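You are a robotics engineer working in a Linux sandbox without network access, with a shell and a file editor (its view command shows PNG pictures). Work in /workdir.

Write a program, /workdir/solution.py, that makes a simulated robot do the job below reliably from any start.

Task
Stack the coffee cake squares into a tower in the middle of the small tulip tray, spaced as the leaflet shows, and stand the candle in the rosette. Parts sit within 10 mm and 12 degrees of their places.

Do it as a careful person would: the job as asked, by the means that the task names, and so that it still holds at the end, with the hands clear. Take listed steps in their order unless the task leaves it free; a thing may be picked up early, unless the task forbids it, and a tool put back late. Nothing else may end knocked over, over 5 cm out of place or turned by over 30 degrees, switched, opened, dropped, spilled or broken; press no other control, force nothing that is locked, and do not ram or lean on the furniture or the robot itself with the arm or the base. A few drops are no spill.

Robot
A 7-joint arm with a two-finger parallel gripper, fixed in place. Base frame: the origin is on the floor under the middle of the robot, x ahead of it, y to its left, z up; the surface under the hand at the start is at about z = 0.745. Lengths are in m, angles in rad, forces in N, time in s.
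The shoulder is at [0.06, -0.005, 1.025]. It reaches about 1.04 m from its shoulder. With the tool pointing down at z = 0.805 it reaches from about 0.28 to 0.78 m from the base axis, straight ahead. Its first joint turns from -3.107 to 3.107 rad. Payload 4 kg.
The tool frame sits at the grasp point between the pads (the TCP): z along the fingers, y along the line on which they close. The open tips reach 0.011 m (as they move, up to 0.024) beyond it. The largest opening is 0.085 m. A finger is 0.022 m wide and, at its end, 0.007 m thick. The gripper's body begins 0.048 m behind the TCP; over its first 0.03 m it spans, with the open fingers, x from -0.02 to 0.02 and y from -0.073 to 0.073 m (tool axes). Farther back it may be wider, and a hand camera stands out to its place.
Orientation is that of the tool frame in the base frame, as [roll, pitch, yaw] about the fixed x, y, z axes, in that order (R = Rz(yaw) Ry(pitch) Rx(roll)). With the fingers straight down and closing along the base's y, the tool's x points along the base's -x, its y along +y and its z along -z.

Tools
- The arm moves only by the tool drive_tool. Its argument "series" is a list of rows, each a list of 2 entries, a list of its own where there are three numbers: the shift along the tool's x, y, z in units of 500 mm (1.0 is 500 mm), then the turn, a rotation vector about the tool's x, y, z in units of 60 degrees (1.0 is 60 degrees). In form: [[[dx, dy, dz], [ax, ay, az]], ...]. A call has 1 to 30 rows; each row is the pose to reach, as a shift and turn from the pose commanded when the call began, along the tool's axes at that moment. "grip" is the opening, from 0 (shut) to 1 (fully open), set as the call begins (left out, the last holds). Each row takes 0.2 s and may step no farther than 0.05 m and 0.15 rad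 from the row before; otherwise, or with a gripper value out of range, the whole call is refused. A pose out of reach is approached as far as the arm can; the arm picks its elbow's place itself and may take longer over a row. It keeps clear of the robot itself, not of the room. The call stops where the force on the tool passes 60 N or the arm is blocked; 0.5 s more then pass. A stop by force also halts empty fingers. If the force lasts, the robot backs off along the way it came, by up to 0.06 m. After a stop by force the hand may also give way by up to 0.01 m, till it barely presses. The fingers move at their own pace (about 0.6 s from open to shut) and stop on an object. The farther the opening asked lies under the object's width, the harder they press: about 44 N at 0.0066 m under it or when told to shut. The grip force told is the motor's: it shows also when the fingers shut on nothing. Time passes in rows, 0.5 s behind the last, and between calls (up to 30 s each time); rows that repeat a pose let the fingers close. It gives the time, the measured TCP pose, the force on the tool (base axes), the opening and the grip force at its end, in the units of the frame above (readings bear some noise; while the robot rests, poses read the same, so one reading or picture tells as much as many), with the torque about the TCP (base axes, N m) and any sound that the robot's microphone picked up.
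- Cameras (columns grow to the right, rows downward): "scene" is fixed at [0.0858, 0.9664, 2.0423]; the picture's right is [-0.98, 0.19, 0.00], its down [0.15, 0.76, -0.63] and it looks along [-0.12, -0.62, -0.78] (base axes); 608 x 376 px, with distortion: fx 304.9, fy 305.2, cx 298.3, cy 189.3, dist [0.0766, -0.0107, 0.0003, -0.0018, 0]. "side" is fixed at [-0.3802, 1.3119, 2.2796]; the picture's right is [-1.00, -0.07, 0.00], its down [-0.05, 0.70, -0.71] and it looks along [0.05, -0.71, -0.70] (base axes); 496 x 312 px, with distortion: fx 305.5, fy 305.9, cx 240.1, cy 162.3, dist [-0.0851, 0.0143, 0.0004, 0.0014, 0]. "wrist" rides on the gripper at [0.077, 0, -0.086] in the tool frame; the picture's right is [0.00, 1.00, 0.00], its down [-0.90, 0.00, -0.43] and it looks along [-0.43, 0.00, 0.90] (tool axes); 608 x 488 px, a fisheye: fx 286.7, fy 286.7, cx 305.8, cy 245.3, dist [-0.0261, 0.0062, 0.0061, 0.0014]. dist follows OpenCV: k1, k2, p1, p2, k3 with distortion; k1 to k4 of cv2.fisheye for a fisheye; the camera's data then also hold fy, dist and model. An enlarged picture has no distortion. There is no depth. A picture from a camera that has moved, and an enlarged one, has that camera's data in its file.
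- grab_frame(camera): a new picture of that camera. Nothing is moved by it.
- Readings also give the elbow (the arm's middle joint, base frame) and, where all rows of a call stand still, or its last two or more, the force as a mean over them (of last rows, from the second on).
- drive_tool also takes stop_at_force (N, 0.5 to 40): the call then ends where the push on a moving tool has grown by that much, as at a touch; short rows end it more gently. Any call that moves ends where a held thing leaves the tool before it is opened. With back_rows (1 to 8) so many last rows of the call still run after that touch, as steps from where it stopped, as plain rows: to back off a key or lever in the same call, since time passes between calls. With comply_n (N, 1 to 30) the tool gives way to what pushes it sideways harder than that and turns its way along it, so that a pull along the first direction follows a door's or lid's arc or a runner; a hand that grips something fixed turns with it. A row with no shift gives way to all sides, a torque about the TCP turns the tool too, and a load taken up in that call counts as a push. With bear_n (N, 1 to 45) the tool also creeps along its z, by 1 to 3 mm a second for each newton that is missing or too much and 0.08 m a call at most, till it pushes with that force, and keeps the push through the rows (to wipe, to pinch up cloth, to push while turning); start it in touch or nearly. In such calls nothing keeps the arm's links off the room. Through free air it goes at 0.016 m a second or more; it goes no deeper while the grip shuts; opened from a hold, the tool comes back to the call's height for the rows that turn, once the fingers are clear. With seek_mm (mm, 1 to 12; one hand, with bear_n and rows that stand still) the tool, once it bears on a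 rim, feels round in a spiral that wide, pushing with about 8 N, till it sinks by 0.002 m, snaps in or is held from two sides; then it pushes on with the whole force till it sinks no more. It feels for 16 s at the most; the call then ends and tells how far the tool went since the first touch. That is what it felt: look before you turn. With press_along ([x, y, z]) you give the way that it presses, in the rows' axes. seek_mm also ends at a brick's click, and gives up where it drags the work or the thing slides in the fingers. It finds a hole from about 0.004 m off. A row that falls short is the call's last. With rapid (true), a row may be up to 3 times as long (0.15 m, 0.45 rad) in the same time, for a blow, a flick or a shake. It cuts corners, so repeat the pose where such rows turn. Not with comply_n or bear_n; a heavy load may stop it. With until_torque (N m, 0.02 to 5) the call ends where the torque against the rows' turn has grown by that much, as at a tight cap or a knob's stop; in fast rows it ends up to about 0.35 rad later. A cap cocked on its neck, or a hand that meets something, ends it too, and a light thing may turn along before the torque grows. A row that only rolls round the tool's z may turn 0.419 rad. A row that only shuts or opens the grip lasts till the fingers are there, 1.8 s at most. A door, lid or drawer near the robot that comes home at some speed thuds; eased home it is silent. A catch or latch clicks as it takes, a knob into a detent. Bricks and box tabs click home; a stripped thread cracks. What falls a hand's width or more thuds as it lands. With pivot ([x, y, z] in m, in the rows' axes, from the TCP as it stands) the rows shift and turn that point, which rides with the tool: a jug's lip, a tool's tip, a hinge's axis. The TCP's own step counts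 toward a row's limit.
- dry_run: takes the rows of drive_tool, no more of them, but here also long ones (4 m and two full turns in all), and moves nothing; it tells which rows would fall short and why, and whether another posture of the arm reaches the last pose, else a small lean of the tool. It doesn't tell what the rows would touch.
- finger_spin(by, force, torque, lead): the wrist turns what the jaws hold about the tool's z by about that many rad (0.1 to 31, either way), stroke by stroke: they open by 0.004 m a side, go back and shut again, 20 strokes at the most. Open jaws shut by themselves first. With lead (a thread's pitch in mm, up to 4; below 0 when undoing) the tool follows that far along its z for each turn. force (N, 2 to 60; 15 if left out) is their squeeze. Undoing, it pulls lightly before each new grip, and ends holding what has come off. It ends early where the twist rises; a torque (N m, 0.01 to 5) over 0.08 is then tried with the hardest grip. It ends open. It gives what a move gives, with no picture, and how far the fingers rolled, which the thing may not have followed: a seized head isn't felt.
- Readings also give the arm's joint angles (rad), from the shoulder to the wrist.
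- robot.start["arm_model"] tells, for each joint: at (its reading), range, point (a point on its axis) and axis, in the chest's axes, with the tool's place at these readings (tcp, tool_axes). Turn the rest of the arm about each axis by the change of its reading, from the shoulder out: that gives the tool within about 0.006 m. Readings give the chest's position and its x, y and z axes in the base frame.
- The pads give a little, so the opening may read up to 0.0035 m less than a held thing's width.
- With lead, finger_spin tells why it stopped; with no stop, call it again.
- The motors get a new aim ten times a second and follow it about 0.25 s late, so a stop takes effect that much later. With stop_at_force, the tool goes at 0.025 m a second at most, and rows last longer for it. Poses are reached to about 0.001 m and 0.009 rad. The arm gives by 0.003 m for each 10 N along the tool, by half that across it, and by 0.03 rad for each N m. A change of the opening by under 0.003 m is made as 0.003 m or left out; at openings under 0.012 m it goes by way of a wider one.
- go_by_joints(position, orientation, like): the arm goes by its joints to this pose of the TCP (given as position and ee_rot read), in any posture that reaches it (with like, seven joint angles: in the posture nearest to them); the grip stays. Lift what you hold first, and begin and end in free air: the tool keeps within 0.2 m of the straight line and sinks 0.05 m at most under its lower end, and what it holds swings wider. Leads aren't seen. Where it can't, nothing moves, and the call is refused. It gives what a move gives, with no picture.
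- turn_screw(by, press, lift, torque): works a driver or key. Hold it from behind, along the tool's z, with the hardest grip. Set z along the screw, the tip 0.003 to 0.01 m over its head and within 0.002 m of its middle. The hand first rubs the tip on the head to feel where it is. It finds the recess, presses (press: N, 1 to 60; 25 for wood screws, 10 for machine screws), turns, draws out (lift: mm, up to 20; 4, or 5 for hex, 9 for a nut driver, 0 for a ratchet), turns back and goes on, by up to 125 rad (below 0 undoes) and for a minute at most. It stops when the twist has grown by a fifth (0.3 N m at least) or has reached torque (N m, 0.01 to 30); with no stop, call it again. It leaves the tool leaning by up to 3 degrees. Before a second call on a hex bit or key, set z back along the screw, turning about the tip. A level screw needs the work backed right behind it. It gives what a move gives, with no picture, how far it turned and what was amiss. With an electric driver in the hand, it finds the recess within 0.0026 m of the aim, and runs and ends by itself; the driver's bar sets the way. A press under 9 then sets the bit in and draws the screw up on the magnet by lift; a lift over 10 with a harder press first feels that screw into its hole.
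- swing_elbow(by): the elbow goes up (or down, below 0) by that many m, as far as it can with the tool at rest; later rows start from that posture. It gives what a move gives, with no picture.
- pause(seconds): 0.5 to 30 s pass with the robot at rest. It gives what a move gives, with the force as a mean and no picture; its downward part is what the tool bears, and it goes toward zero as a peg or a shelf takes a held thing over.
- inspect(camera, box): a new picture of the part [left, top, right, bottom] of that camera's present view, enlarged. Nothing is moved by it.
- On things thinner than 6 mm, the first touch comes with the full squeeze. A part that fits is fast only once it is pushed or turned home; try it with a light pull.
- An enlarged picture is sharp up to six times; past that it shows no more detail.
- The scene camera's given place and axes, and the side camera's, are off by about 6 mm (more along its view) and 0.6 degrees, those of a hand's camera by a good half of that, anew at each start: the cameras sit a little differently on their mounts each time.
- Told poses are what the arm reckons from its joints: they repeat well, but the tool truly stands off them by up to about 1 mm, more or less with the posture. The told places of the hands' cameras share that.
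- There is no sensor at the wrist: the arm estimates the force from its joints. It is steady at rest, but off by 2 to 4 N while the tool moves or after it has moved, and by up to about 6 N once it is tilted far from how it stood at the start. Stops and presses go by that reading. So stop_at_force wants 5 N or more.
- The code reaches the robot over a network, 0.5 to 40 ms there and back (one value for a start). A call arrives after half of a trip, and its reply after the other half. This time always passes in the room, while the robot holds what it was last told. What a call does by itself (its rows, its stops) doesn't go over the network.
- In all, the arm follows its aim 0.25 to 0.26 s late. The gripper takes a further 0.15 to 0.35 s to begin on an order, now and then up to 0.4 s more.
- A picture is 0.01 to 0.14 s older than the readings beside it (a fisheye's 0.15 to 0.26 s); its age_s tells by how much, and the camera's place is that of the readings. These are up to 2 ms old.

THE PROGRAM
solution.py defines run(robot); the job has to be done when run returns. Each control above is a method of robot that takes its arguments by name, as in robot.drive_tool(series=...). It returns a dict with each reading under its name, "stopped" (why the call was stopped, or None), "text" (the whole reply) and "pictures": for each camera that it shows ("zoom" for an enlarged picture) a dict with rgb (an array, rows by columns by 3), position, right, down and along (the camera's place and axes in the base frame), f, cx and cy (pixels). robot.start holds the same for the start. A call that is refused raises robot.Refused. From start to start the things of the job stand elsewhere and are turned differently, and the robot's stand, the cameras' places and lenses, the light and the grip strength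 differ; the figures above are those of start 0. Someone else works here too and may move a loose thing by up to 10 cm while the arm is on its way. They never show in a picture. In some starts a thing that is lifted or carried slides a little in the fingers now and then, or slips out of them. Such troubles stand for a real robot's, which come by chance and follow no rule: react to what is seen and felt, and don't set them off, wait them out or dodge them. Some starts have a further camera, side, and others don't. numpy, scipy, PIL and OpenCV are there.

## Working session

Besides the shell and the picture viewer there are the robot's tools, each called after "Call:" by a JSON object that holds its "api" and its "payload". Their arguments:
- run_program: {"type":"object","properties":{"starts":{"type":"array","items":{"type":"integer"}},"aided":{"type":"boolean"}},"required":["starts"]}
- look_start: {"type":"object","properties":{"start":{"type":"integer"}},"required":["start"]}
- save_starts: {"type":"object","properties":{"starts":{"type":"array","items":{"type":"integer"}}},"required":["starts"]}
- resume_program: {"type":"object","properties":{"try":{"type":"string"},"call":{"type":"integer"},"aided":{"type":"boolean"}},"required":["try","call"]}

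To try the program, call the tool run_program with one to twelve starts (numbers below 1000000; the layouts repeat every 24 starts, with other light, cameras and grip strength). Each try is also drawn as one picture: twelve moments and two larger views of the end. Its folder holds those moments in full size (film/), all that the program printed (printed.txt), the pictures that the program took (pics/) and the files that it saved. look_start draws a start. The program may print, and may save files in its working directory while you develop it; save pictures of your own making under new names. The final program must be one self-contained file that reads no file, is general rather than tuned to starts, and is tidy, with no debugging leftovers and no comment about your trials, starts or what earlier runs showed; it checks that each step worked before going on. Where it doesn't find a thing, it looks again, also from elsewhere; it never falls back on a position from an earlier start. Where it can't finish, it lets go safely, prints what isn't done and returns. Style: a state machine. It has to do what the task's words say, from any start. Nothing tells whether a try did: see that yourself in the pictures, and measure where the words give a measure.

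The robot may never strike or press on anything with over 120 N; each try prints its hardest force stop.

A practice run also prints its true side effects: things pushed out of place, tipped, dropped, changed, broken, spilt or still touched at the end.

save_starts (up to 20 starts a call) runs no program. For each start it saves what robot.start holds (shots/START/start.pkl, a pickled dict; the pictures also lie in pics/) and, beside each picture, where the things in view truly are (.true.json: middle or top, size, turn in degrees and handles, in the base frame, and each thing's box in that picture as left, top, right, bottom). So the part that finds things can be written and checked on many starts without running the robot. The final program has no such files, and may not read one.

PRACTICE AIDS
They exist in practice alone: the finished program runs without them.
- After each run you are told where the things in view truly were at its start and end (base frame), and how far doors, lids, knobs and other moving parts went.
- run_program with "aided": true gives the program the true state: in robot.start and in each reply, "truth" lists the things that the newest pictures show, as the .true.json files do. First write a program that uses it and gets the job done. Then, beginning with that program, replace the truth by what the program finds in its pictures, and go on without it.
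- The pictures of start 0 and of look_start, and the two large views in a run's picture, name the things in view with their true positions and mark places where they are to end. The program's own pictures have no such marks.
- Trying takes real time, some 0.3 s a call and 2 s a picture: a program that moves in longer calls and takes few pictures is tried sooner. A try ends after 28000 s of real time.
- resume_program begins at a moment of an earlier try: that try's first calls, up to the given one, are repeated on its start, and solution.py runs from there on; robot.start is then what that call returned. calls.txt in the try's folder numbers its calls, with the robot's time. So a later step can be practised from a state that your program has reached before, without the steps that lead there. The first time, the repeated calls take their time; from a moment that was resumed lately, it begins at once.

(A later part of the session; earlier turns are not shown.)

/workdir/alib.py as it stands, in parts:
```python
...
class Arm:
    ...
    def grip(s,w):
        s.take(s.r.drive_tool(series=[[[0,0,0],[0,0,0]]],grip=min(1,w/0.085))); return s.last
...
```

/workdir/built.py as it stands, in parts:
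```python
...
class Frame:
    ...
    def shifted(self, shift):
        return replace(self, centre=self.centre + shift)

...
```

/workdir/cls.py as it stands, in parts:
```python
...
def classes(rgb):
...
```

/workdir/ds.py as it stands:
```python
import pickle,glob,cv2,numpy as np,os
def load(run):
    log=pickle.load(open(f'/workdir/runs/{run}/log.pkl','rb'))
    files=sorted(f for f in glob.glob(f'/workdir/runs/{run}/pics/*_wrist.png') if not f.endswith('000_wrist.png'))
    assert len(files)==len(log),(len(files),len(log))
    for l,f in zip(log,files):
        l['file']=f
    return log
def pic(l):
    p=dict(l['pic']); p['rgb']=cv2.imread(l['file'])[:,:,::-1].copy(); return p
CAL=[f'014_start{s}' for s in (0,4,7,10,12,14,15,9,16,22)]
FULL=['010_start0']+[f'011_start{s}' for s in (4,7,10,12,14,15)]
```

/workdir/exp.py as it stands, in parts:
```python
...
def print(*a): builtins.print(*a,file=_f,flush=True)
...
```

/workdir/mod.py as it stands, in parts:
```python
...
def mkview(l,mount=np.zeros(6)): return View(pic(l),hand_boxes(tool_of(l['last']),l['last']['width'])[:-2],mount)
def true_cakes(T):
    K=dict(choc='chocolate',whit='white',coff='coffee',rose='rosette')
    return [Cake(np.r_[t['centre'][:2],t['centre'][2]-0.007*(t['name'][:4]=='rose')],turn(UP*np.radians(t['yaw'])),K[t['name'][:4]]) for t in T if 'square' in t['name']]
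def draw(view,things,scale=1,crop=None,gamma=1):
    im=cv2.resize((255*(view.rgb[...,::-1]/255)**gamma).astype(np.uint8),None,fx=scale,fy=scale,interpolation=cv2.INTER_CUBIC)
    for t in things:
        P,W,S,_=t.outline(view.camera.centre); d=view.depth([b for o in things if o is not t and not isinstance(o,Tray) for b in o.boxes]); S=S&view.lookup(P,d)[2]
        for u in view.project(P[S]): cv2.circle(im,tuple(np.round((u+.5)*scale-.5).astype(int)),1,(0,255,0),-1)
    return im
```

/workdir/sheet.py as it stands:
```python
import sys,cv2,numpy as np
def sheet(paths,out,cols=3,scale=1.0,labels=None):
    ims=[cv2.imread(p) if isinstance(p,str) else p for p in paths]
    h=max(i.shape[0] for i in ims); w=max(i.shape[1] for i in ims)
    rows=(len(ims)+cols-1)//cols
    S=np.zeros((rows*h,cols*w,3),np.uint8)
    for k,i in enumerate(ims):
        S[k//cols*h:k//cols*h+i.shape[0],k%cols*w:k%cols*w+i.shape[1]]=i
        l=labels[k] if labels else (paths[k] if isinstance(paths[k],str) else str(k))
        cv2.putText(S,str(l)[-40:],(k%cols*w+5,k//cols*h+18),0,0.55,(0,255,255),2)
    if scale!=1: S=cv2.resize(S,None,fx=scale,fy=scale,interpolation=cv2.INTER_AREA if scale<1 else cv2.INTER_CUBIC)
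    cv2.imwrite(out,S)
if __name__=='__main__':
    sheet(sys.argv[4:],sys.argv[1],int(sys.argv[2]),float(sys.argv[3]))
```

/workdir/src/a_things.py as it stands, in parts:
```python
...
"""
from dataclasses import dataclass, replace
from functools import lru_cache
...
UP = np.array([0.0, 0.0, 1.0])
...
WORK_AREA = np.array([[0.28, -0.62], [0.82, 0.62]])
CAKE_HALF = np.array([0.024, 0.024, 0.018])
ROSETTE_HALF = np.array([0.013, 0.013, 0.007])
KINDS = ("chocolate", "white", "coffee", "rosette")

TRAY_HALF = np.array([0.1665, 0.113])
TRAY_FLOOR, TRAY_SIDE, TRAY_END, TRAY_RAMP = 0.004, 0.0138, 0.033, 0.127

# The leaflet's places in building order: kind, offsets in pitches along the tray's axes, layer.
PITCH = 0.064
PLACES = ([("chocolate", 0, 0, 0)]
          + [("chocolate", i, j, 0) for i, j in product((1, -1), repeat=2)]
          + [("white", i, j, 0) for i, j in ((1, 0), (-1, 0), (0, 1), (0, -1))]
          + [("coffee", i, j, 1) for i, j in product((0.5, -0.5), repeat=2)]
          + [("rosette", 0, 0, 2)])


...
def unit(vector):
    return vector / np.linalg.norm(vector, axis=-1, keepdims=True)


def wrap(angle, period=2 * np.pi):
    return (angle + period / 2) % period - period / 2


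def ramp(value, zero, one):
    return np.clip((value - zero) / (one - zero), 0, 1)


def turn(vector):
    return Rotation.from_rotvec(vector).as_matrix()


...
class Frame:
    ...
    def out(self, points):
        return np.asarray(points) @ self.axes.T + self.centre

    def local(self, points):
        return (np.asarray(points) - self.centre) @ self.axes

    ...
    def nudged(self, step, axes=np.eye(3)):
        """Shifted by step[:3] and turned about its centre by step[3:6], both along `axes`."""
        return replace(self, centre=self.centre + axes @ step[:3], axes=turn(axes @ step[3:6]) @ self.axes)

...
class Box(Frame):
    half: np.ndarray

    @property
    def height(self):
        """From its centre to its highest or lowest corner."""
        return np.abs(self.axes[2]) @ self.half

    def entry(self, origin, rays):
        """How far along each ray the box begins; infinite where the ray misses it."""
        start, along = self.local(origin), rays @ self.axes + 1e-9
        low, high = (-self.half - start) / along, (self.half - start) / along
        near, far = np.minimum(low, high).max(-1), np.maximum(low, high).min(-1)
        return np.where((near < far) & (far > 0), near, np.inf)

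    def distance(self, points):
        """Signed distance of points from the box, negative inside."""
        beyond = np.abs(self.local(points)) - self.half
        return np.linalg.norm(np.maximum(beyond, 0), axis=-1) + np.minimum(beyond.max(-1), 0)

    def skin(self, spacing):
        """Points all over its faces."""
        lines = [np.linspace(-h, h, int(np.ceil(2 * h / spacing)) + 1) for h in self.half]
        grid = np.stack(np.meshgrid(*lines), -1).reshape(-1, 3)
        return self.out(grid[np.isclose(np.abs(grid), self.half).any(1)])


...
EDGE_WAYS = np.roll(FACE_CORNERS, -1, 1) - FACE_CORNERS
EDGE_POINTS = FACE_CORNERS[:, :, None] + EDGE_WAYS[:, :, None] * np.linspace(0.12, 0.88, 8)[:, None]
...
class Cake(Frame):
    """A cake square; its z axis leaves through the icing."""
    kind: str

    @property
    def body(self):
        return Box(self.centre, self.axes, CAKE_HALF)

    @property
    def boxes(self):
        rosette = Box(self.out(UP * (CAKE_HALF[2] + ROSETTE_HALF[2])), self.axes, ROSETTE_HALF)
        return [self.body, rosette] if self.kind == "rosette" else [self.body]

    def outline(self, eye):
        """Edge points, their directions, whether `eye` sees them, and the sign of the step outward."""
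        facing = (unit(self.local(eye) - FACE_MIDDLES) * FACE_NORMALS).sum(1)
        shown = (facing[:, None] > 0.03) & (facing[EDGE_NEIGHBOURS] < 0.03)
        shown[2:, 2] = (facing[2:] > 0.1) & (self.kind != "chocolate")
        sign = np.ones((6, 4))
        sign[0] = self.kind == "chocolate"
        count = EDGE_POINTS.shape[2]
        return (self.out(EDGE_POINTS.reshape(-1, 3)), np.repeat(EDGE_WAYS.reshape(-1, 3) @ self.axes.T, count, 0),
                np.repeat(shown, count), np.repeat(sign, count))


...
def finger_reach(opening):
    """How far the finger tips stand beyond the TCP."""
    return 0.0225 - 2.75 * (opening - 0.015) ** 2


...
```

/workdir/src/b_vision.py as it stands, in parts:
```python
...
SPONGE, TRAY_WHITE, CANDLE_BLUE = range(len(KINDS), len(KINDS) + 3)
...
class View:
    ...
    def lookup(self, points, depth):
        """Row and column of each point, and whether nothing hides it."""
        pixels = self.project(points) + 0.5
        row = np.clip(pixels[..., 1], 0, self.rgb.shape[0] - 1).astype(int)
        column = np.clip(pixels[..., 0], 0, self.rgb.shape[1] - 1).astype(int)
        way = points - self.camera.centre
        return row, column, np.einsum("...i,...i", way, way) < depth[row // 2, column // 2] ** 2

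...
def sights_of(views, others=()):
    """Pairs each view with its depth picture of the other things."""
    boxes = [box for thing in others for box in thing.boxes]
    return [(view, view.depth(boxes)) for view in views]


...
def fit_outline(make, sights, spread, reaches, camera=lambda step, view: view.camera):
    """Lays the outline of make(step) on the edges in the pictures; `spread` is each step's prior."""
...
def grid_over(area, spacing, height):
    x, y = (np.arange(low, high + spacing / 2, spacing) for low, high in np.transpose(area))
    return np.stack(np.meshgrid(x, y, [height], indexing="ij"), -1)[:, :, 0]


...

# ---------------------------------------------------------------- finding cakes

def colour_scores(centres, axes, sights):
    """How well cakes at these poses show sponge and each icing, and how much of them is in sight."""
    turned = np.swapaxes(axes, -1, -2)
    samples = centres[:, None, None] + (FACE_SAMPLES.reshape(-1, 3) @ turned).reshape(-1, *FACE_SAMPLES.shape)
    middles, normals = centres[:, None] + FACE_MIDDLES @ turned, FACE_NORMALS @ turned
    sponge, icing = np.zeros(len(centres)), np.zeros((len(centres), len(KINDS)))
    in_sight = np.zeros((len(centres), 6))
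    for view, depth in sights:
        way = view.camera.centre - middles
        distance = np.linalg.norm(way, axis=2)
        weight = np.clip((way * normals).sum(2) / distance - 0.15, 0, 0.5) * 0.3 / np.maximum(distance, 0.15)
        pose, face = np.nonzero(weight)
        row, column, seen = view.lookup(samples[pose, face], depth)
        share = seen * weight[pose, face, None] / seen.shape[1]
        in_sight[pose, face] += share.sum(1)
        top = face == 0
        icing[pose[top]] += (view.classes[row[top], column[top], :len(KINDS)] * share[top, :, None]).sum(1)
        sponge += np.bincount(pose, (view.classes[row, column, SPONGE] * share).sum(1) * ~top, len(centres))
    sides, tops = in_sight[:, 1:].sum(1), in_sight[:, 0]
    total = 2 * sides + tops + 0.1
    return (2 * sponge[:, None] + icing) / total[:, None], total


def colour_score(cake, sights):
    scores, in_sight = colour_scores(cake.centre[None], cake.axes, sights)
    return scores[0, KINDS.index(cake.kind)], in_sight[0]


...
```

View /workdir/v/a.png

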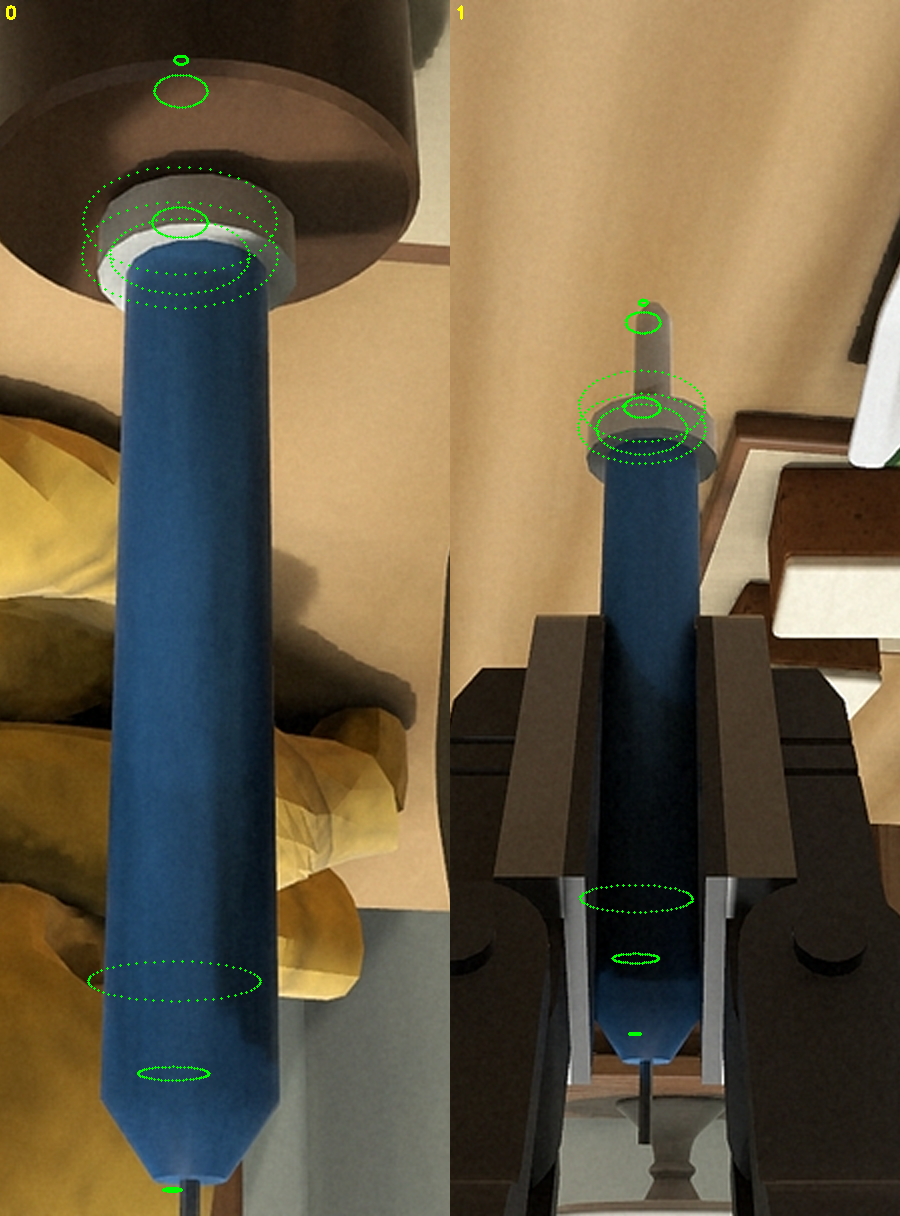

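```bash
cd /workdir && python - <<'EOF'
import re
a=open('src/a_things.py').read()
a=a.replace('''KINDS = ("chocolate", "white", "coffee", "rosette")
''','''KINDS = ("chocolate", "white", "coffee", "rosette")

# Heights along the candle from the point where it is gripped, and its radii.
SPIKE_TIP, COLLAR_FOOT, COLLAR_TOP, SHOULDER, WAX_TOP, WICK_TOP = -0.053, -0.035, -0.0315, 0.0235, 0.0275, 0.034
SPIKE_RADIUS, WAX_RADIUS, COLLAR_RADIUS, HOLDER_RADIUS = 0.002, 0.005, 0.007, 0.014
''')
a=a.replace('''          + [("rosette", 0, 0, 2)])
''','''          + [("rosette", 0, 0, 2), ("candle", 0, 0, 3)])
NEEDED = Counter(kind for kind, *_ in PLACES)
''')
a=a.replace('from dataclasses import','from collections import Counter\nfrom dataclasses import')
a=a.replace('''    half: np.ndarray

    @property
    def height(self):''','''    half: np.ndarray

    @property
    def boxes(self):
        return [self]

    @property
    def height(self):''')
a=a.replace('''    def skin(self, spacing):''','''    def column(self):
        """The upright box that holds this one and all the space below it."""
        x, y, _ = self.axes[:, np.abs(self.axes[2]).argmin()]
        axes = turn(UP * np.arctan2(y, x))
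        return Box(self.centre - UP, axes, np.abs(axes.T @ self.axes) @ self.half + UP)

    def skin(self, spacing):''')
a=a.replace('''    """A cake square; its z axis leaves through the icing."""
    kind: str
''','''    """A cake square; its z axis leaves through the icing. `scale` is its shape under a grip."""
    kind: str
    scale: tuple = (1, 1, 1)

    def pinched(self, way, opening):
        dent = max(0, 1 - opening / (2 * CAKE_HALF[0]))
        return replace(self, scale=tuple(1 - dent * np.abs(way @ self.axes)))
''')
a=a.replace('''        return (self.out(EDGE_POINTS.reshape(-1, 3)), np.repeat(EDGE_WAYS.reshape(-1, 3) @ self.axes.T, count, 0),
                np.repeat(shown, count), np.repeat(sign, count))
''','''        return (self.out(EDGE_POINTS.reshape(-1, 3) * self.scale),
                np.repeat(EDGE_WAYS.reshape(-1, 3) @ self.axes.T, count, 0),
                np.repeat(shown, count), np.repeat(sign, count))


# The candle's round edges: height, radius, and the (outward, upward) normals of the two faces that meet there.
CANDLE_RINGS = np.array([[COLLAR_FOOT, COLLAR_RADIUS, 0, -1, 1, 0],
                         [COLLAR_TOP, COLLAR_RADIUS, 1, 0, 0, 1],
                         [COLLAR_TOP, WAX_RADIUS, 0, 1, 1, 0],
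                         [SHOULDER, WAX_RADIUS, 1, 0, 0.8, 0.6],
                         [WAX_TOP, SPIKE_RADIUS, 0.8, 0.6, 0, 1]])
CANDLE_FLANKS = np.array([(height, WAX_RADIUS) for height in np.linspace(COLLAR_TOP + 0.004, SHOULDER - 0.002, 12)]
                         + [(height, SPIKE_RADIUS) for height in SPIKE_TIP + np.array([0.004, 0.007, 0.01])])


def spokes(angles):
    return np.stack([np.cos(angles), np.sin(angles), np.zeros_like(angles)], -1)


@dataclass(frozen=True, eq=False)
class Candle(Frame):
    """The candle; its z axis leaves through the wick."""
    kind = "candle"

    def pinched(self, way, opening):
        return self

    def part(self, low, high, radius):
        return Box(self.out(UP * (low + high) / 2), self.axes, np.array([radius, radius, (high - low) / 2]))

    @property
    def body(self):
        return self.part(COLLAR_FOOT, WICK_TOP, WAX_RADIUS)

    @property
    def boxes(self):
        return [self.body]

    def outline(self, eye):
        eye = self.local(eye)
        off_axis = np.hypot(*eye[:2]) + 1e-9
        heights, radii = np.tile(CANDLE_FLANKS, (2, 1)).T
        grazing = np.repeat([1, -1], len(CANDLE_FLANKS)) * np.arccos(np.minimum(radii / off_axis, 1))
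        flanks = spokes(np.arctan2(eye[1], eye[0]) + grazing) * radii[:, None] + np.outer(heights, UP)
        outward = spokes(np.linspace(0, 2 * np.pi, 14, endpoint=False))
        height, radius, *normals = CANDLE_RINGS.T[..., None, None]
        rings = outward * radius + UP * height
        lower, upper = (((eye - rings) * (outward * across + UP * along)).sum(-1) > 0
                        for across, along in (normals[:2], normals[2:]))
        shown = lower != upper
        shown[1] &= outward @ eye > -0.6 * off_axis
        shown[2] = lower[2] & upper[2]
        points = np.vstack([flanks, rings.reshape(-1, 3)])
        ways = np.vstack([np.tile(UP, (len(flanks), 1)), np.tile(np.cross(UP, outward), (len(rings), 1))])
        return (self.out(points), ways @ self.axes.T,
                np.r_[np.full(len(flanks), off_axis > 3 * WAX_RADIUS), shown.ravel()], np.zeros(len(points)))
''')
a=a.replace("return 0.0225 - 2.75 * (opening - 0.015) ** 2","return 0.0235 - 2.6 * (opening - 0.015) ** 2")
open('src/a_things.py','w').write(a)

b=open('src/b_vision.py').read()
i=b.index('# ---------------------------------------------------------------- finding cakes')
head=b[:i]
tail='''# ---------------------------------------------------------------- finding cakes and the candle

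def cake_colours(centres, axes, sights):
    """How well cakes at these poses show sponge and each icing, and how much of them is in sight."""
'''+b[b.index('    turned = np.swapaxes'):b.index('def colour_score(cake')]+'''def candle_colours(centres, axes, sights):
    """How well candles at these poses show as a blue stripe, and how much of them is in sight."""
    upward = axes[..., None, :, 2]
    spine = centres[:, None] + np.linspace(COLLAR_TOP + 0.003, SHOULDER, 9)[:, None] * upward
    blue, in_sight = np.zeros(len(centres)), np.zeros(len(centres))
    for view, depth in sights:
        aside = 1.9 * WAX_RADIUS * unit(np.cross(spine - view.camera.centre, upward) + 1e-9)
        row, column, seen = view.lookup(np.stack([spine, spine + aside, spine - aside]), depth)
        middle, left, right = view.classes[row, column, CANDLE_BLUE]
        blue += (seen[0] * (middle - (left + right) / 2)).mean(1)
        in_sight += seen[0].mean(1)
    return blue / (in_sight + 0.1), in_sight


def colour_scores(kind, centres, axes, sights):
    if kind == "candle":
        return candle_colours(centres, axes, sights)
    scores, in_sight = cake_colours(centres, axes, sights)
    return scores[:, KINDS.index(kind)], in_sight


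def climb(thing, sights, spread, axes=np.eye(3), rounds=6):
    """The pose near this one whose colours suit best, by sampling ever more narrowly."""
    random = np.random.default_rng(0)
    mean, spread = np.zeros(6), np.array(spread, float)
    for _ in range(rounds):
        steps = mean + spread * random.standard_normal((250, 6))
        scores, _ = colour_scores(thing.kind, thing.centre + steps[:, :3] @ axes.T,
                                  turn(steps[:, 3:] @ axes.T) @ thing.axes, sights)
        best = steps[np.argsort(scores)[-25:]]
        mean, spread = best.mean(0), 0.25 * spread + 0.85 * best.std(0)
    return thing.nudged(mean, axes)


@dataclass
class Sighting:
    """A cake or the candle with the evidence for it."""
    thing: Frame
    colour: float
    support: float
    points: int

    @property
    def merit(self):
        return self.colour + self.support if self.points >= 12 else 0.0

    @property
    def sure(self):
        return self.merit > 1.05 and self.support > 0.62 and self.colour > 0.25


def sight(thing, sights, spread, axes=np.eye(3)):
    """Fits the thing to the pictures, from a pose that is right to a few millimetres."""
    fit = fit_outline(lambda step: thing.nudged(step, axes), sights, spread, (0.004, 0.0025, 0.0015))
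    colour, _ = colour_scores(thing.kind, fit.thing.centre[None], fit.thing.axes, sights)
    return Sighting(fit.thing, colour[0], fit.support, fit.points)


def best_of(sightings):
    return max(sightings, key=lambda sighting: sighting.merit)


def overlap(thing, others):
    """How deep the thing would stand in the others."""
    inner = np.vstack([thing.body.skin(0.012), thing.centre])
    return max([-box.distance(inner).min() for other in others for box in other.boxes], default=-1)


UPRIGHT = [turn(UP * yaw) for yaw in np.radians(np.arange(0, 90, 15))]
ON_SIDE = [turn(UP * yaw) @ turn([np.pi / 2, 0, 0]) for yaw in np.radians(np.arange(0, 360, 20))]
UPSIDE_DOWN = [axes @ turn([np.pi, 0, 0]) for axes in UPRIGHT]
ASLANT = [turn(UP * yaw) @ turn([0.7, 0, 0]) for yaw in np.radians(np.arange(0, 360, 30))]

# How far the pose of a thing may be off, along and about the axes.
AT_REST = np.array([0.003, 0.003, 0.001, 0.01, 0.01, 0.06])
ROUGHLY = np.array([0.005, 0.005, 0.004, 0.05, 0.05, 0.12])
TUMBLED = np.array([0.006, 0.006, 0.006, 0.2, 0.2, 0.2])
SETTLED = np.array([0.003, 0.003, 0.003, 0.06, 0.06, 0.06])


def cake_seeds(sights, area, feet, attitudes, kinds, others):
    """The poses of a coarse grid that stand out by their colours, best first."""
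    columns = [KINDS.index(kind) for kind in kinds]
    lifts = [Box(UP, axes, CAKE_HALF).height * UP for axes in attitudes]
    seeds = []
    for foot in feet:
        ground = grid_over(area, 0.009, foot)
        vacant = np.ones(ground.shape[:2], bool)
        for box in (box for thing in others for box in thing.boxes):
            vacant &= box.distance(ground + UP * CAKE_HALF[2]) > 0.012
        vacant[vacant] = cake_colours(ground[vacant] + lifts[0], attitudes[0], sights)[0].max(1) > 0.2
        scores = np.zeros(ground.shape[:2] + (len(attitudes), len(kinds)))
        for k, axes in enumerate(attitudes):
            colours, in_sight = cake_colours(ground[vacant] + lifts[k], axes, sights)
            scores[vacant, k] = colours[:, columns] * ramp(in_sight, 0, 1)[:, None]
        best = scores.max((2, 3))
        for i, j in zip(*np.nonzero((best == maximum_filter(best, 5)) & (best > 0.35))):
            k, kind = np.unravel_index(scores[i, j].argmax(), scores.shape[2:])
            seeds.append((best[i, j], Cake(ground[i, j] + lifts[k], attitudes[k], kinds[kind])))
    return [cake for _, cake in sorted(seeds, key=lambda seed: -seed[0])]


def find_cakes(views, area, table, known):
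    """The cakes in the area that are not among the known things yet: first upright, then tumbled ones."""
    found = []
    levels = table + np.array([0.007, 0.042, 0.076])
    for feet, attitudes, spread in [(levels[:1], UPRIGHT, ROUGHLY), (levels, UPRIGHT, ROUGHLY),
                                    (levels[:2], UPRIGHT + ON_SIDE + UPSIDE_DOWN + ASLANT, TUMBLED)]:
        missing = NEEDED - Counter(thing.kind for thing in known + found)
        kinds = [kind for kind in KINDS if missing[kind]]
        if not kinds:
            break
        sights = sights_of(views, known + found)
        seeds = cake_seeds(sights, area, feet, attitudes, kinds, known + found)[:sum(missing.values()) + 5]
        rough = [sight(climb(seed, sights, spread), sights, SETTLED) for seed in seeds]
        for guess in sorted(rough, key=lambda sighting: -sighting.merit):
            cake = guess.thing
            if missing[cake.kind] and guess.merit > 0.7 and overlap(cake, known + found) < 0.006:
                sighting = sight(cake, sights_of(views, known + found), SETTLED)
                if sighting.sure and sighting.colour > 0.5:
                    found.append(sighting.thing)
                    missing[cake.kind] -= 1
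    return found


def either_way(candle):
    """The candle and, unless it stands, the same stripe with the wick at the other end."""
    reverse = candle.nudged(np.array([0, 0, COLLAR_TOP + WAX_TOP, np.pi, 0, 0]), candle.axes)
    return [way for way in (candle, reverse) if way.tilt < 2.2]


def find_candle(views, area, table, known):
    """The candle, standing or lying, as a list of one; empty if the pictures don't show it."""
    sights = sights_of(views, known)
    heights = table + np.array([0.007, 0.016, 0.03, 0.045, 0.06, 0.08, 0.1, 0.12, 0.14, 0.16])
    spots = np.vstack([grid_over(area, 0.005, height).reshape(-1, 3) for height in heights])
    blue, in_sight = np.zeros(len(spots)), np.full(len(spots), 0.5)
    for view, depth in sights:
        row, column, seen = view.lookup(spots, depth)
        blue += seen * view.classes[row, column, CANDLE_BLUE]
        in_sight += seen
    spots = spots[np.argsort(-blue / in_sight)[:3000]]
    attitudes = UPRIGHT[:1] + ON_SIDE[:9] + ASLANT
    scores = np.array([candle_colours(spots, axes, sights)[0] for axes in attitudes])
    sightings = []
    for _ in range(4):
        k, i = np.unravel_index(scores.argmax(), scores.shape)
        scores[:, np.linalg.norm(spots - spots[i], axis=1) < 0.02] = -1
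        rough = climb(Candle(spots[i], attitudes[k]), sights, TUMBLED)
        sightings += [sight(way, sights, SETTLED) for way in either_way(rough)]
    best = best_of(sightings)
    return [best.thing] if best.sure else []
'''
open('src/b_vision.py','w').write(head+tail)
EOF
cat > t8.py <<'EOF'
from mod import *
import pickle,time,sys
M=pickle.load(open('mounts.pkl','rb'))
for r in CAL:
    n=int(r.split('start')[1]); L=load(r)
    S=[l for l in L if l['tag'].startswith('surv')]
    if not S: print({l['tag'] for l in L}); break
    t0=time.time(); V=[mkview(l,M[n]) for l in S]; t1=time.time()
    F=find_cakes(V,WORK_AREA,0.745,[]); t2=time.time()
    C=find_candle(V,WORK_AREA,0.745,F); t3=time.time()
    T=[t for l in S for t in true_cakes(l['truth'])]
    E=[]
    for f in F:
        t=min(T,key=lambda t:np.linalg.norm(t.centre-f.centre)); E.append(np.r_[(f.centre-t.centre)*1e3,np.degrees([wrap(f.yaw-t.yaw,np.pi/2),f.tilt]),f.kind!=t.kind])
    tc=[t for l in S for t in l['truth'] if 'birth' in t['name']][0]
    s=sight(C[0],sights_of(V,F),SETTLED) if C else None
    print(n,len(V),len(F),np.abs(E).max(0),'%.1f %.1f %.1f s'%(t1-t0,t2-t1,t3-t2),s and ((s.thing.centre-tc['centre'])*1e3,round(np.degrees(s.thing.tilt),1),round(s.colour,2),round(s.support,2),s.points))
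EOF
python t8.py
```

```text
0 5 14 [1.44 2.65 2.34 1.85 3.5  0.  ] 0.3 3.5 0.7 s (array([ 1.96,  0.06, 12.39]), np.float64(2.4), np.float64(0.97), np.float64(0.77), 161)
4 5 13 [1.8  1.98 2.1  2.17 7.57 0.  ] 0.3 3.9 0.7 s (array([ 0.37,  0.91, 14.63]), np.float64(1.4), np.float64(0.97), np.float64(0.82), 162)
7 5 14 [1.94 2.6  1.64 1.24 2.17 0.  ] 0.2 1.1 0.7 s (array([ 1.01,  1.25, 14.  ]), np.float64(0.8), np.float64(0.97), np.float64(0.84), 162)
10 5 14 [2.26 2.31 1.78 1.11 2.64 0.  ] 0.2 1.0 0.6 s (array([-0.94,  1.08, 15.02]), np.float64(0.2), np.float64(0.97), np.float64(0.87), 126)
12 5 14 [1.73 2.06 1.09 2.64 2.91 0.  ] 0.2 0.8 0.6 s (array([-0.53, -0.33, 15.47]), np.float64(3.5), np.float64(0.97), np.float64(0.74), 162)
14 5 14 [1.6  1.73 1.26 2.08 3.49 0.  ] 0.2 0.9 0.6 s (array([-0.25, -0.92, 13.59]), np.float64(0.1), np.float64(0.97), np.float64(0.76), 161)
15 5 14 [2.25 0.92 1.43 1.51 4.64 0.  ] 0.2 0.8 0.6 s (array([-0.57,  0.87, 13.42]), np.float64(0.4), np.float64(0.97), np.float64(0.87), 161)
9 5 11 [4.73 3.87 5.86 2.95 2.52 0.  ] 0.2 4.6 0.8 s (array([ 1.33,  0.92, 15.78]), np.float64(3.3), np.float64(0.96), np.float64(0.78), 196)
16 5 14 [1.36 1.15 0.93 1.18 1.99 0.  ] 0.2 1.0 0.7 s (array([ 0.88, -0.63, 13.93]), np.float64(0.9), np.float64(0.97), np.float64(0.87), 162)
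22 5 12 [2.2  3.05 1.8  4.24 4.6  0.  ] 0.2 4.3 0.8 s (array([ 0.15,  1.28, 14.65]), np.float64(1.9), np.float64(0.94), np.float64(0.67), 161)
```

```bash
cd /workdir && tail -n 12 runs/011_start4/printed.txt | cut -c1-300; cat > t9.py <<'EOF'
from mod import *
import pickle,time,sys
M=pickle.load(open('mounts.pkl','rb'))
for r in ['014_start4','014_start9','014_start22']:
    n=int(r.split('start')[1]); L=load(r)
    S=[l for l in L if l['tag'].startswith('surv')]
    print([l['tag'] for l in L],M[n]*1e3)
    V=[mkview(l,M[n]) for l in S]
    F=find_cakes(V,WORK_AREA,0.745,[])
    T=[]
    for l in S:
        for t in true_cakes(l['truth']):
            if all(np.linalg.norm(t.centre-o.centre)>0.003 for o in T): T.append(t)
    print(len(T))
    for t in T:
        f=min(F,key=lambda f:np.linalg.norm(t.centre-f.centre))
        if np.linalg.norm(t.centre-f.centre)>0.004:
            s=sight(t,sights_of(V,[o for o in T if o is not t]),SETTLED)
            print(n,t.kind,t.centre*1e3,(f.centre-t.centre)*1e3,round(s.colour,2),round(s.support,2),s.points,(s.thing.centre-t.centre)*1e3)
    if n==9: sheet([draw(v,F) for v in V],'v/a.png',3,0.85)
EOF
python t9.py
```

```text
['over', 'cal', 'cal', 'cal', 'cal', 'survey', 'survey', 'survey', 'survey', 'survey'] [ 2.26 -0.15  1.14  3.22  0.03  3.46]
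14
4 white [ 495. -284.  773.] [79.67  0.71  1.02] 0.61 0.81 144 [-1.01  0.75  1.74]
['over', 'cal', 'cal', 'cal', 'cal', 'survey', 'survey', 'survey', 'survey', 'survey'] [ 2.6   2.98 -7.12 -0.12  3.99 -7.92]
14
9 white [495. -84. 773.] [81.63 -0.72  0.75] 0.68 0.89 227 [ 0.63 -0.89  0.13]
9 white [495. 364. 773.] [78.72  0.1  -1.66] 0.61 0.93 86 [-0.07 -1.23  2.2 ]
9 chocolate [575. 446. 773.] [-2.71  2.81 -4.69] 0.84 0.96 139 [-2.5   2.49 -4.24]
9 coffee [495. 446. 773.] [-4.73  3.87 -5.86] 0.73 0.99 45 [-1.45 -0.72 -1.22]
9 rosette [655. 446. 773.] [78.98  2.32 -2.67] 0.8 0.86 180 [-0.8   1.46 -2.28]
['over', 'cal', 'cal', 'cal', 'cal', 'survey', 'survey', 'survey', 'survey', 'survey'] [ -3.6    2.77  -0.54  -3.67   6.31 -11.57]
14
22 chocolate [ 655. -284.  773.] [79.57  0.52 -0.24] 0.75 0.59 144 [-0.71 -0.82 -1.33]
22 coffee [ 575. -284.  773.] [-82.2    0.41   1.8 ] 0.74 0.58 177 [-1.41 -0.82  0.59]
```

View /workdir/v/a.png

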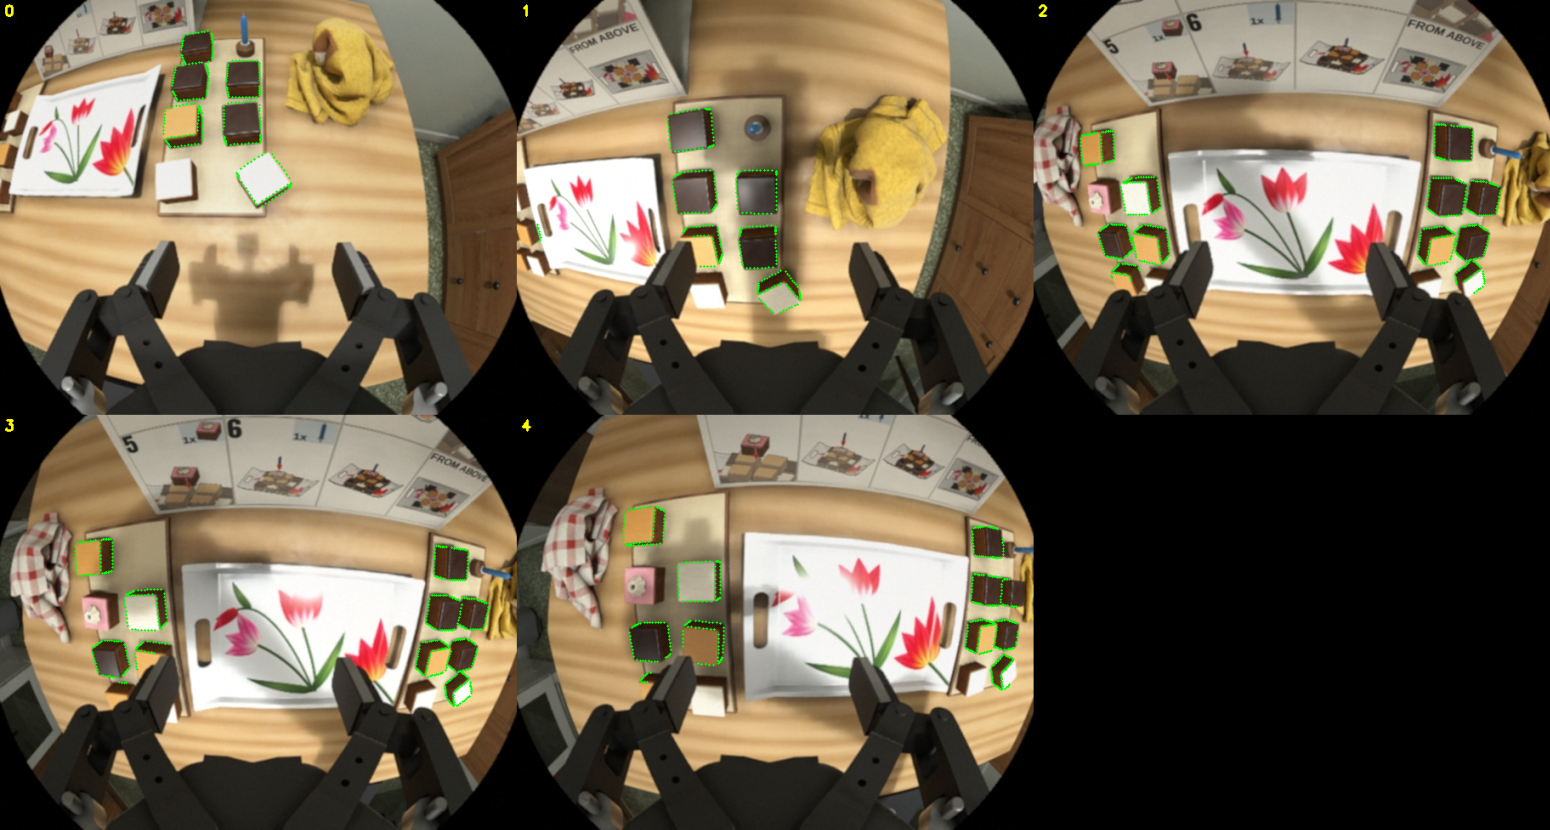

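```bash
cd /workdir && cat > t9.py <<'EOF'
from mod import *
import pickle,time,sys
M=pickle.load(open('mounts.pkl','rb'))
for r in ['014_start4','014_start9']:
    n=int(r.split('start')[1]); L=load(r)
    S=[l for l in L if l['tag'].startswith('surv')]
    V=[mkview(l,M[n]) for l in S]
    F=find_cakes(V,WORK_AREA,0.745,[])
    missing=NEEDED-Counter(f.kind for f in F); kinds=[k for k in KINDS if missing[k]]
    sights=sights_of(V,F)
    seeds=cake_seeds(sights,WORK_AREA,[0.752],UPRIGHT,kinds,F)
    print(n,len(seeds))
    for s in seeds[:14]:
        c=climb(s,sights,ROUGHLY); g=sight(c,sights,SETTLED)
        print(s.kind,s.centre*1e3,colour_scores(s.kind,s.centre[None],s.axes,sights)[0],c.centre*1e3,colour_scores(s.kind,c.centre[None],c.axes,sights)[0],round(np.degrees(c.tilt)),g.thing.centre*1e3,round(g.colour,2),round(g.support,2),g.points)
EOF
python t9.py; ls runs/011_start4; tail -n 12 runs/011_start4/out.txt
```

```text
4 7
white [ 487. -278.  770.] [0.57] [ 489.17 -277.58  777.08] [0.7] 13 [ 488.21 -277.64  774.75] 0.65 0.35 125
white [ 487. -314.  770.] [0.53] [ 480.02 -316.94  766.54] [0.57] 5 [ 477.94 -315.23  763.86] 0.6 0.3 105
white [ 532. -359.  770.] [0.43] [ 532.43 -362.47  774.75] [0.59] 8 [ 529.01 -366.56  774.26] 0.55 0.26 57
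white [ 820. -260.  770.] [0.4] [ 824.07 -255.3   762.65] [0.48] 11 [ 828.57 -253.85  763.92] 0.42 0.36 167
white [ 775. -260.  770.] [0.39] [ 776.52 -262.09  771.32] [0.44] 3 [ 774.74 -263.2   768.46] 0.38 0.21 119
white [496. 208. 770.] [0.37] [494.91 198.56 775.16] [0.48] 4 [491.2  198.01 767.44] 0.22 0.16 55
white [820. 145. 770.] [0.37] [826.75 140.34 772.03] [0.42] 9 [830.16 140.66 774.62] 0.38 0.27 176
9 27
white [ 388. -620.  770.] [0.84] [ 385.73 -621.15  777.09] [0.9] 13 [ 388.38 -620.98  776.96] 0.9 0.12 32
white [ 343. -611.  770.] [0.82] [ 347.93 -603.83  771.45] [0.88] 12 [ 352.56 -605.77  773.03] 0.85 0.2 33
white [ 316. -584.  770.] [0.81] [ 314.93 -574.96  774.73] [0.85] 15 [ 318.49 -574.08  772.  ] 0.84 0.16 44
white [ 586. -620.  770.] [0.75] [ 581.09 -630.96  784.63] [0.92] 17 [ 578.82 -629.77  784.44] 0.89 0.21 97
white [ 433. -566.  770.] [0.72] [ 428.22 -573.29  763.01] [0.8] 14 [ 426.72 -572.09  761.02] 0.82 0.1 74
white [ 514. -620.  770.] [0.7] [ 511.18 -630.86  786.85] [0.92] 18 [ 508.05 -628.18  785.36] 0.91 0.08 99
white [496. -80. 770.] [0.62] [495.24 -84.64 773.63] [0.77] 5 [495.62 -84.9  773.16] 0.68 0.89 228
rosette [649. 451. 770.] [0.62] [649.03 454.94 771.12] [0.68] 8 [649.94 455.81 765.95] 0.56 0.31 191
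white [ 766. -575.  770.] [0.58] [ 766.54 -574.05  769.16] [0.62] 11 [ 764.17 -573.76  770.78] 0.6 0.06 98
white [ 739. -620.  770.] [0.57] [ 738.8  -606.04  761.65] [0.61] 9 [ 735.62 -606.51  762.44] 0.6 0.03 102
white [496. 379. 770.] [0.56] [496.93 376.76 778.06] [0.8] 7 [494.27 370.3  773.51] 0.58 0.52 73
white [820. 235. 770.] [0.54] [829.67 236.42 781.73] [0.78] 13 [825.99 236.78 783.74] 0.75 0.19 165
white [ 676. -620.  770.] [0.53] [ 670.38 -621.16  780.3 ] [0.6] 14 [ 664.29 -623.2   780.48] 0.6 0.12 95
white [685. 280. 770.] [0.52] [682.17 273.11 783.5 ] [0.65] 11 [683.86 280.15 779.  ] 0.6 0.35 171
calls.txt
film
film.png
log.pkl
out.txt
pics
printed.txt
solution.py
     moved placed ('roset', [0.477, -0.049, 0.853], 173.0, 90)
grip 0.0101 20.4 [0.0, 0.3, 1.0]
[0.7, -0.7, 1.5]
[1.1, -0.7, 1.6]
[('roset', [0.477, -0.049, 0.853], 173.0, 90), ('birth', [0.478, -0.049, 0.921], -90.0, 0)]
0.012 [0.5, -2.1, 4.0] [0.00018337 0.00076583 0.01292753]
0.006 [0.4, -0.3, 6.3] [ 0.00048337 -0.00053417  0.00702753]
0.002 [0.7, -0.5, 7.9] [ 0.00028337 -0.00013417  0.00302753]
0 [0.6, -0.3, 10.4] [ 0.00088337 -0.00023417  0.00062753]
   !! 268.1 None ['heard: thud'] 0.0299 0.1
     moved end ('roset', [0.476, -0.047, 0.853], 170.0, 90)
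     moved end ('birth', [0.343, -0.023, 0.757], -93.0, 77)
```

```bash
cd /workdir && for r in 011_start7 011_start10 011_start14 011_start15; do echo $r; tail -n 10 runs/$r/out.txt | cut -c1-150; done; tail -n 12 runs/010_start0/printed.txt | cut -c1-200
```

```text
011_start7
     moved placed ('roset', [0.579, 0.039, 0.846], -90.0, 0)
grip 0.01 18.1 [-1.8, -0.3, -2.0]
[-0.8, -1.2, -1.7]
[1.2, -1.1, -3.6]
[('roset', [0.579, 0.039, 0.846], -90.0, 0), ('birth', [0.578, 0.039, 0.916], -90.0, 0)]
0.012 [-2.1, 0.2, -0.3] [-3.08154866e-05 -4.00276300e-04  1.12275274e-02]
0.006 [-0.5, -0.2, -0.2] [0.00026918 0.00039972 0.00672753]
0.002 [1.0, -0.6, -1.3] [-0.00033082  0.00039972  0.00172753]
0 [0.7, -0.3, -0.5] [ 0.00056918 -0.00080028  0.00062753]
     moved end ('birth', [0.579, 0.038, 0.897], -90.0, 1)
011_start10
     moved placed ('roset', [0.543, -0.049, 0.846], -108.0, 0)
grip 0.0099 18.7 [-1.3, -0.2, 1.1]
[-1.2, -0.6, -0.4]
[-0.5, -0.2, 0.7]
[('roset', [0.543, -0.049, 0.846], -108.0, 0), ('birth', [0.545, -0.048, 0.917], -92.0, 0)]
0.012 [-0.8, 1.3, 0.4] [-0.00015844 -0.00021582  0.01192753]
0.006 [-0.4, 0.3, 0.9] [ 0.00044156 -0.00021582  0.00602753]
0.002 [-1.8, 0.3, 0.0] [-0.00105844 -0.00021582  0.00192753]
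0 [-0.4, -0.1, -1.2] [ 7.41563686e-04  8.41773467e-05 -2.72472554e-04]
     moved end ('birth', [0.542, -0.046, 0.896], -92.0, 6)
011_start14
     moved placed ('roset', [0.581, -0.06, 0.846], -90.0, 0)
grip 0.01 22.4 [-0.5, 2.1, 0.7]
[-1.3, 1.1, -0.6]
[0.0, 1.4, -0.5]
[('roset', [0.581, -0.06, 0.846], -90.0, 0), ('birth', [0.58, -0.061, 0.913], -90.0, 0)]
0.012 [0.1, 0.6, -0.7] [-0.00041663  0.00036583  0.01162753]
0.006 [0.2, 1.7, 0.2] [ 8.33673901e-05 -9.34166619e-04  5.52752745e-03]
0.002 [-0.5, 1.2, -0.3] [-1.66326099e-05  5.65833381e-04  2.32752745e-03]
0 [-0.4, 1.1, 0.3] [0.00018337 0.00026583 0.00132753]
     moved end ('birth', [0.582, -0.057, 0.896], -90.0, 6)
011_start15
     moved placed ('roset', [0.541, -0.085, 0.846], -84.0, 0)
grip 0.01 19.4 [-1.0, 1.4, 2.9]
[-2.0, 0.6, 1.9]
[-1.1, -0.2, 1.2]
[('roset', [0.541, -0.085, 0.846], -84.0, 0), ('birth', [0.542, -0.085, 0.914], -90.0, 0)]
0.012 [-1.9, 2.0, 3.6] [ 0.00048337 -0.00043417  0.01222753]
0.006 [-1.2, 1.0, 1.5] [0.00048337 0.00016583 0.00592753]
0.002 [-1.2, 1.8, 2.7] [-0.00051663  0.00016583  0.00152753]
0 [-2.8, 1.0, 4.3] [-0.00021663 -0.00013417  0.00132753]
     moved end ('birth', [0.542, -0.084, 0.897], -89.0, 2)
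   down 217.4 0.0444 1.6 [-0.1  0.1 17.5] 0 0
   want [ 0.587 -0.058] 1 0.052
     moved placed ('roset', [0.587, -0.059, 0.846], -89.0, 0)
grip 0.0099 25.3 [-0.8, 2.6, -0.8]
[-0.6, 1.7, -2.0]
[-0.8, 2.2, -0.5]
[('roset', [0.587, -0.059, 0.846], -89.0, 0), ('birth', [0.586, -0.059, 0.915], -90.0, 0)]
0.012 [-0.1, 2.2, -1.3] [ 0.00058337 -0.00093417  0.01172753]
0.006 [0.8, 1.8, 0.5] [0.00058337 0.00016583 0.00632753]
0.002 [0.0, 1.2, -1.1] [-0.00021663  0.00046583  0.00182753]
0 [-0.8, 2.9, 3.1] [-0.00041663 -0.00013417  0.00032753]
     moved end ('birth', [0.587, -0.056, 0.896], -90.0, 6)
```

```bash
cd /workdir && python - <<'EOF'
b=open('src/b_vision.py').read()
b=b.replace('''    total = 2 * sides + tops + 0.1
    return (2 * sponge[:, None] + icing) / total[:, None], total
''','''    total = 2 * sides + tops + 0.1
    iced = ramp((icing + 0.04) / (tops[:, None] + 0.1), 0, 0.4)
    return (2 * sponge[:, None] + icing) / total[:, None] * (0.5 + 0.5 * iced), total
''')
b=b.replace('''def best_of(sightings):
    return max(sightings, key=lambda sighting: sighting.merit)
''','''def best_of(sightings):
    return max(sightings, key=lambda sighting: sighting.merit)


def sight_near(thing, sights, spread, axes=np.eye(3), span=(0, 1)):
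    """Like sight, but where the fit is poor it also starts from around, along the axes in `span`."""
    sighting = sight(thing, sights, spread, axes)
    if sighting.support > 0.75:
        return sighting
    starts = [thing.shifted(axes[:, span] @ step) for step in product((-0.006, 0, 0.006), repeat=2) if any(step)]
    return best_of([sighting] + [sight(start, sights, spread, axes) for start in starts])
''')
old=b[b.index("        seeds = cake_seeds(sights, area, feet, attitudes, kinds, known + found)"):b.index("    return found\n")]
b=b.replace(old,'''        seeds = cake_seeds(sights, area, feet, attitudes, kinds, known + found)[:2 * sum(missing.values()) + 6]
        rough = [sight(climb(seed, sights, spread), sights, SETTLED) for seed in seeds]
        for guess in sorted(rough, key=lambda sighting: -sighting.merit):
            cake = guess.thing
            if missing[cake.kind] and guess.merit > 0.75 and overlap(cake, known + found) < 0.008:
                sighting = sight_near(cake, sights_of(views, known + found), SETTLED)
                if sighting.sure and sighting.colour > 0.45:
                    found.append(sighting.thing)
                    missing[cake.kind] -= 1
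''')
b=b.replace("ROUGHLY = np.array([0.005, 0.005, 0.004, 0.05, 0.05, 0.12])","ROUGHLY = np.array([0.005, 0.005, 0.002, 0.01, 0.01, 0.12])")
open('src/b_vision.py','w').write(b)
EOF
python t8.py | sed 's/np.float64//g'
```

```text
0 5 14 [1.45 2.66 2.34 1.99 2.39 0.  ] 0.3 4.5 0.7 s (array([ 1.96,  0.06, 12.39]), (2.4), (0.97), (0.77), 161)
4 5 13 [1.8  1.98 2.11 2.19 7.63 0.  ] 0.3 4.8 0.7 s (array([ 0.37,  0.91, 14.63]), (1.4), (0.97), (0.82), 162)
7 5 14 [1.94 2.6  1.66 1.25 2.15 0.  ] 0.2 1.2 0.7 s (array([ 1.01,  1.25, 14.  ]), (0.8), (0.97), (0.84), 162)
10 5 14 [2.24 2.31 1.8  1.19 2.65 0.  ] 0.2 1.0 0.7 s (array([-0.94,  1.08, 15.02]), (0.2), (0.97), (0.87), 126)
12 5 14 [1.73 2.06 1.08 2.71 1.73 0.  ] 0.2 0.9 0.7 s (array([-0.53, -0.33, 15.47]), (3.5), (0.97), (0.74), 162)
14 5 14 [1.61 1.73 1.27 2.62 3.5  0.  ] 0.2 1.0 0.7 s (array([-0.25, -0.92, 13.59]), (0.1), (0.97), (0.76), 161)
15 5 14 [2.24 0.92 1.44 1.47 4.57 0.  ] 0.2 1.0 0.7 s (array([-0.57,  0.87, 13.42]), (0.4), (0.97), (0.87), 161)
9 5 13 [4.22 3.16 5.17 3.01 3.72 0.  ] 0.2 7.2 0.7 s (array([ 1.33,  0.92, 15.78]), (3.3), (0.96), (0.78), 196)
16 5 14 [1.36 1.15 0.89 1.23 2.02 0.  ] 0.2 1.0 0.8 s (array([ 0.88, -0.63, 13.93]), (0.9), (0.97), (0.87), 162)
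22 5 13 [ 3.03  3.74  3.68  4.01 13.52  0.  ] 0.2 5.2 0.8 s (array([ 0.15,  1.28, 14.65]), (1.9), (0.94), (0.67), 161)
```

```bash
cd /workdir && cat > t9.py <<'EOF'
from mod import *
import pickle,time,sys
M=pickle.load(open('mounts.pkl','rb')); ims=[]
for r in ['014_start4','014_start22']:
    n=int(r.split('start')[1]); L=load(r)
    S=[l for l in L if l['tag'].startswith('surv')]
    V=[mkview(l,M[n]) for l in S]
    T=[]
    for l in S:
        for t in true_cakes(l['truth']):
            if all(np.linalg.norm(t.centre-o.centre)>0.003 for o in T): T.append(t)
    print([ (l['last']['position'],l['last']['ee_rot']) for l in S])
    ims+=[draw(v,T,2,gamma=.7)[0:620,200:1000] for v in V[:2]]
sheet(ims,'v/a.png',2,1)
EOF
python t9.py
```

```text
[([0.4066, -0.3915, 0.9447], [-3.14, -0.601, 0.003]), ([0.6656, -0.3893, 0.9659], [-3.14, -0.112, 0.0]), ([0.6717, -0.0621, 0.965], [3.136, -0.103, 0.0]), ([0.6734, 0.268, 0.9679], [3.141, -0.099, -0.002]), ([0.4032, 0.2697, 0.9452], [-3.137, -0.595, -0.002])]
[([0.4066, -0.3892, 0.9445], [-3.135, -0.6, 0.005]), ([0.6661, -0.39, 0.9645], [3.137, -0.108, -0.003]), ([0.6718, -0.0579, 0.9673], [3.138, -0.105, 0.004]), ([0.6736, 0.2711, 0.9675], [-3.142, -0.096, -0.003]), ([0.4043, 0.2703, 0.946], [-3.135, -0.601, -0.005])]
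```

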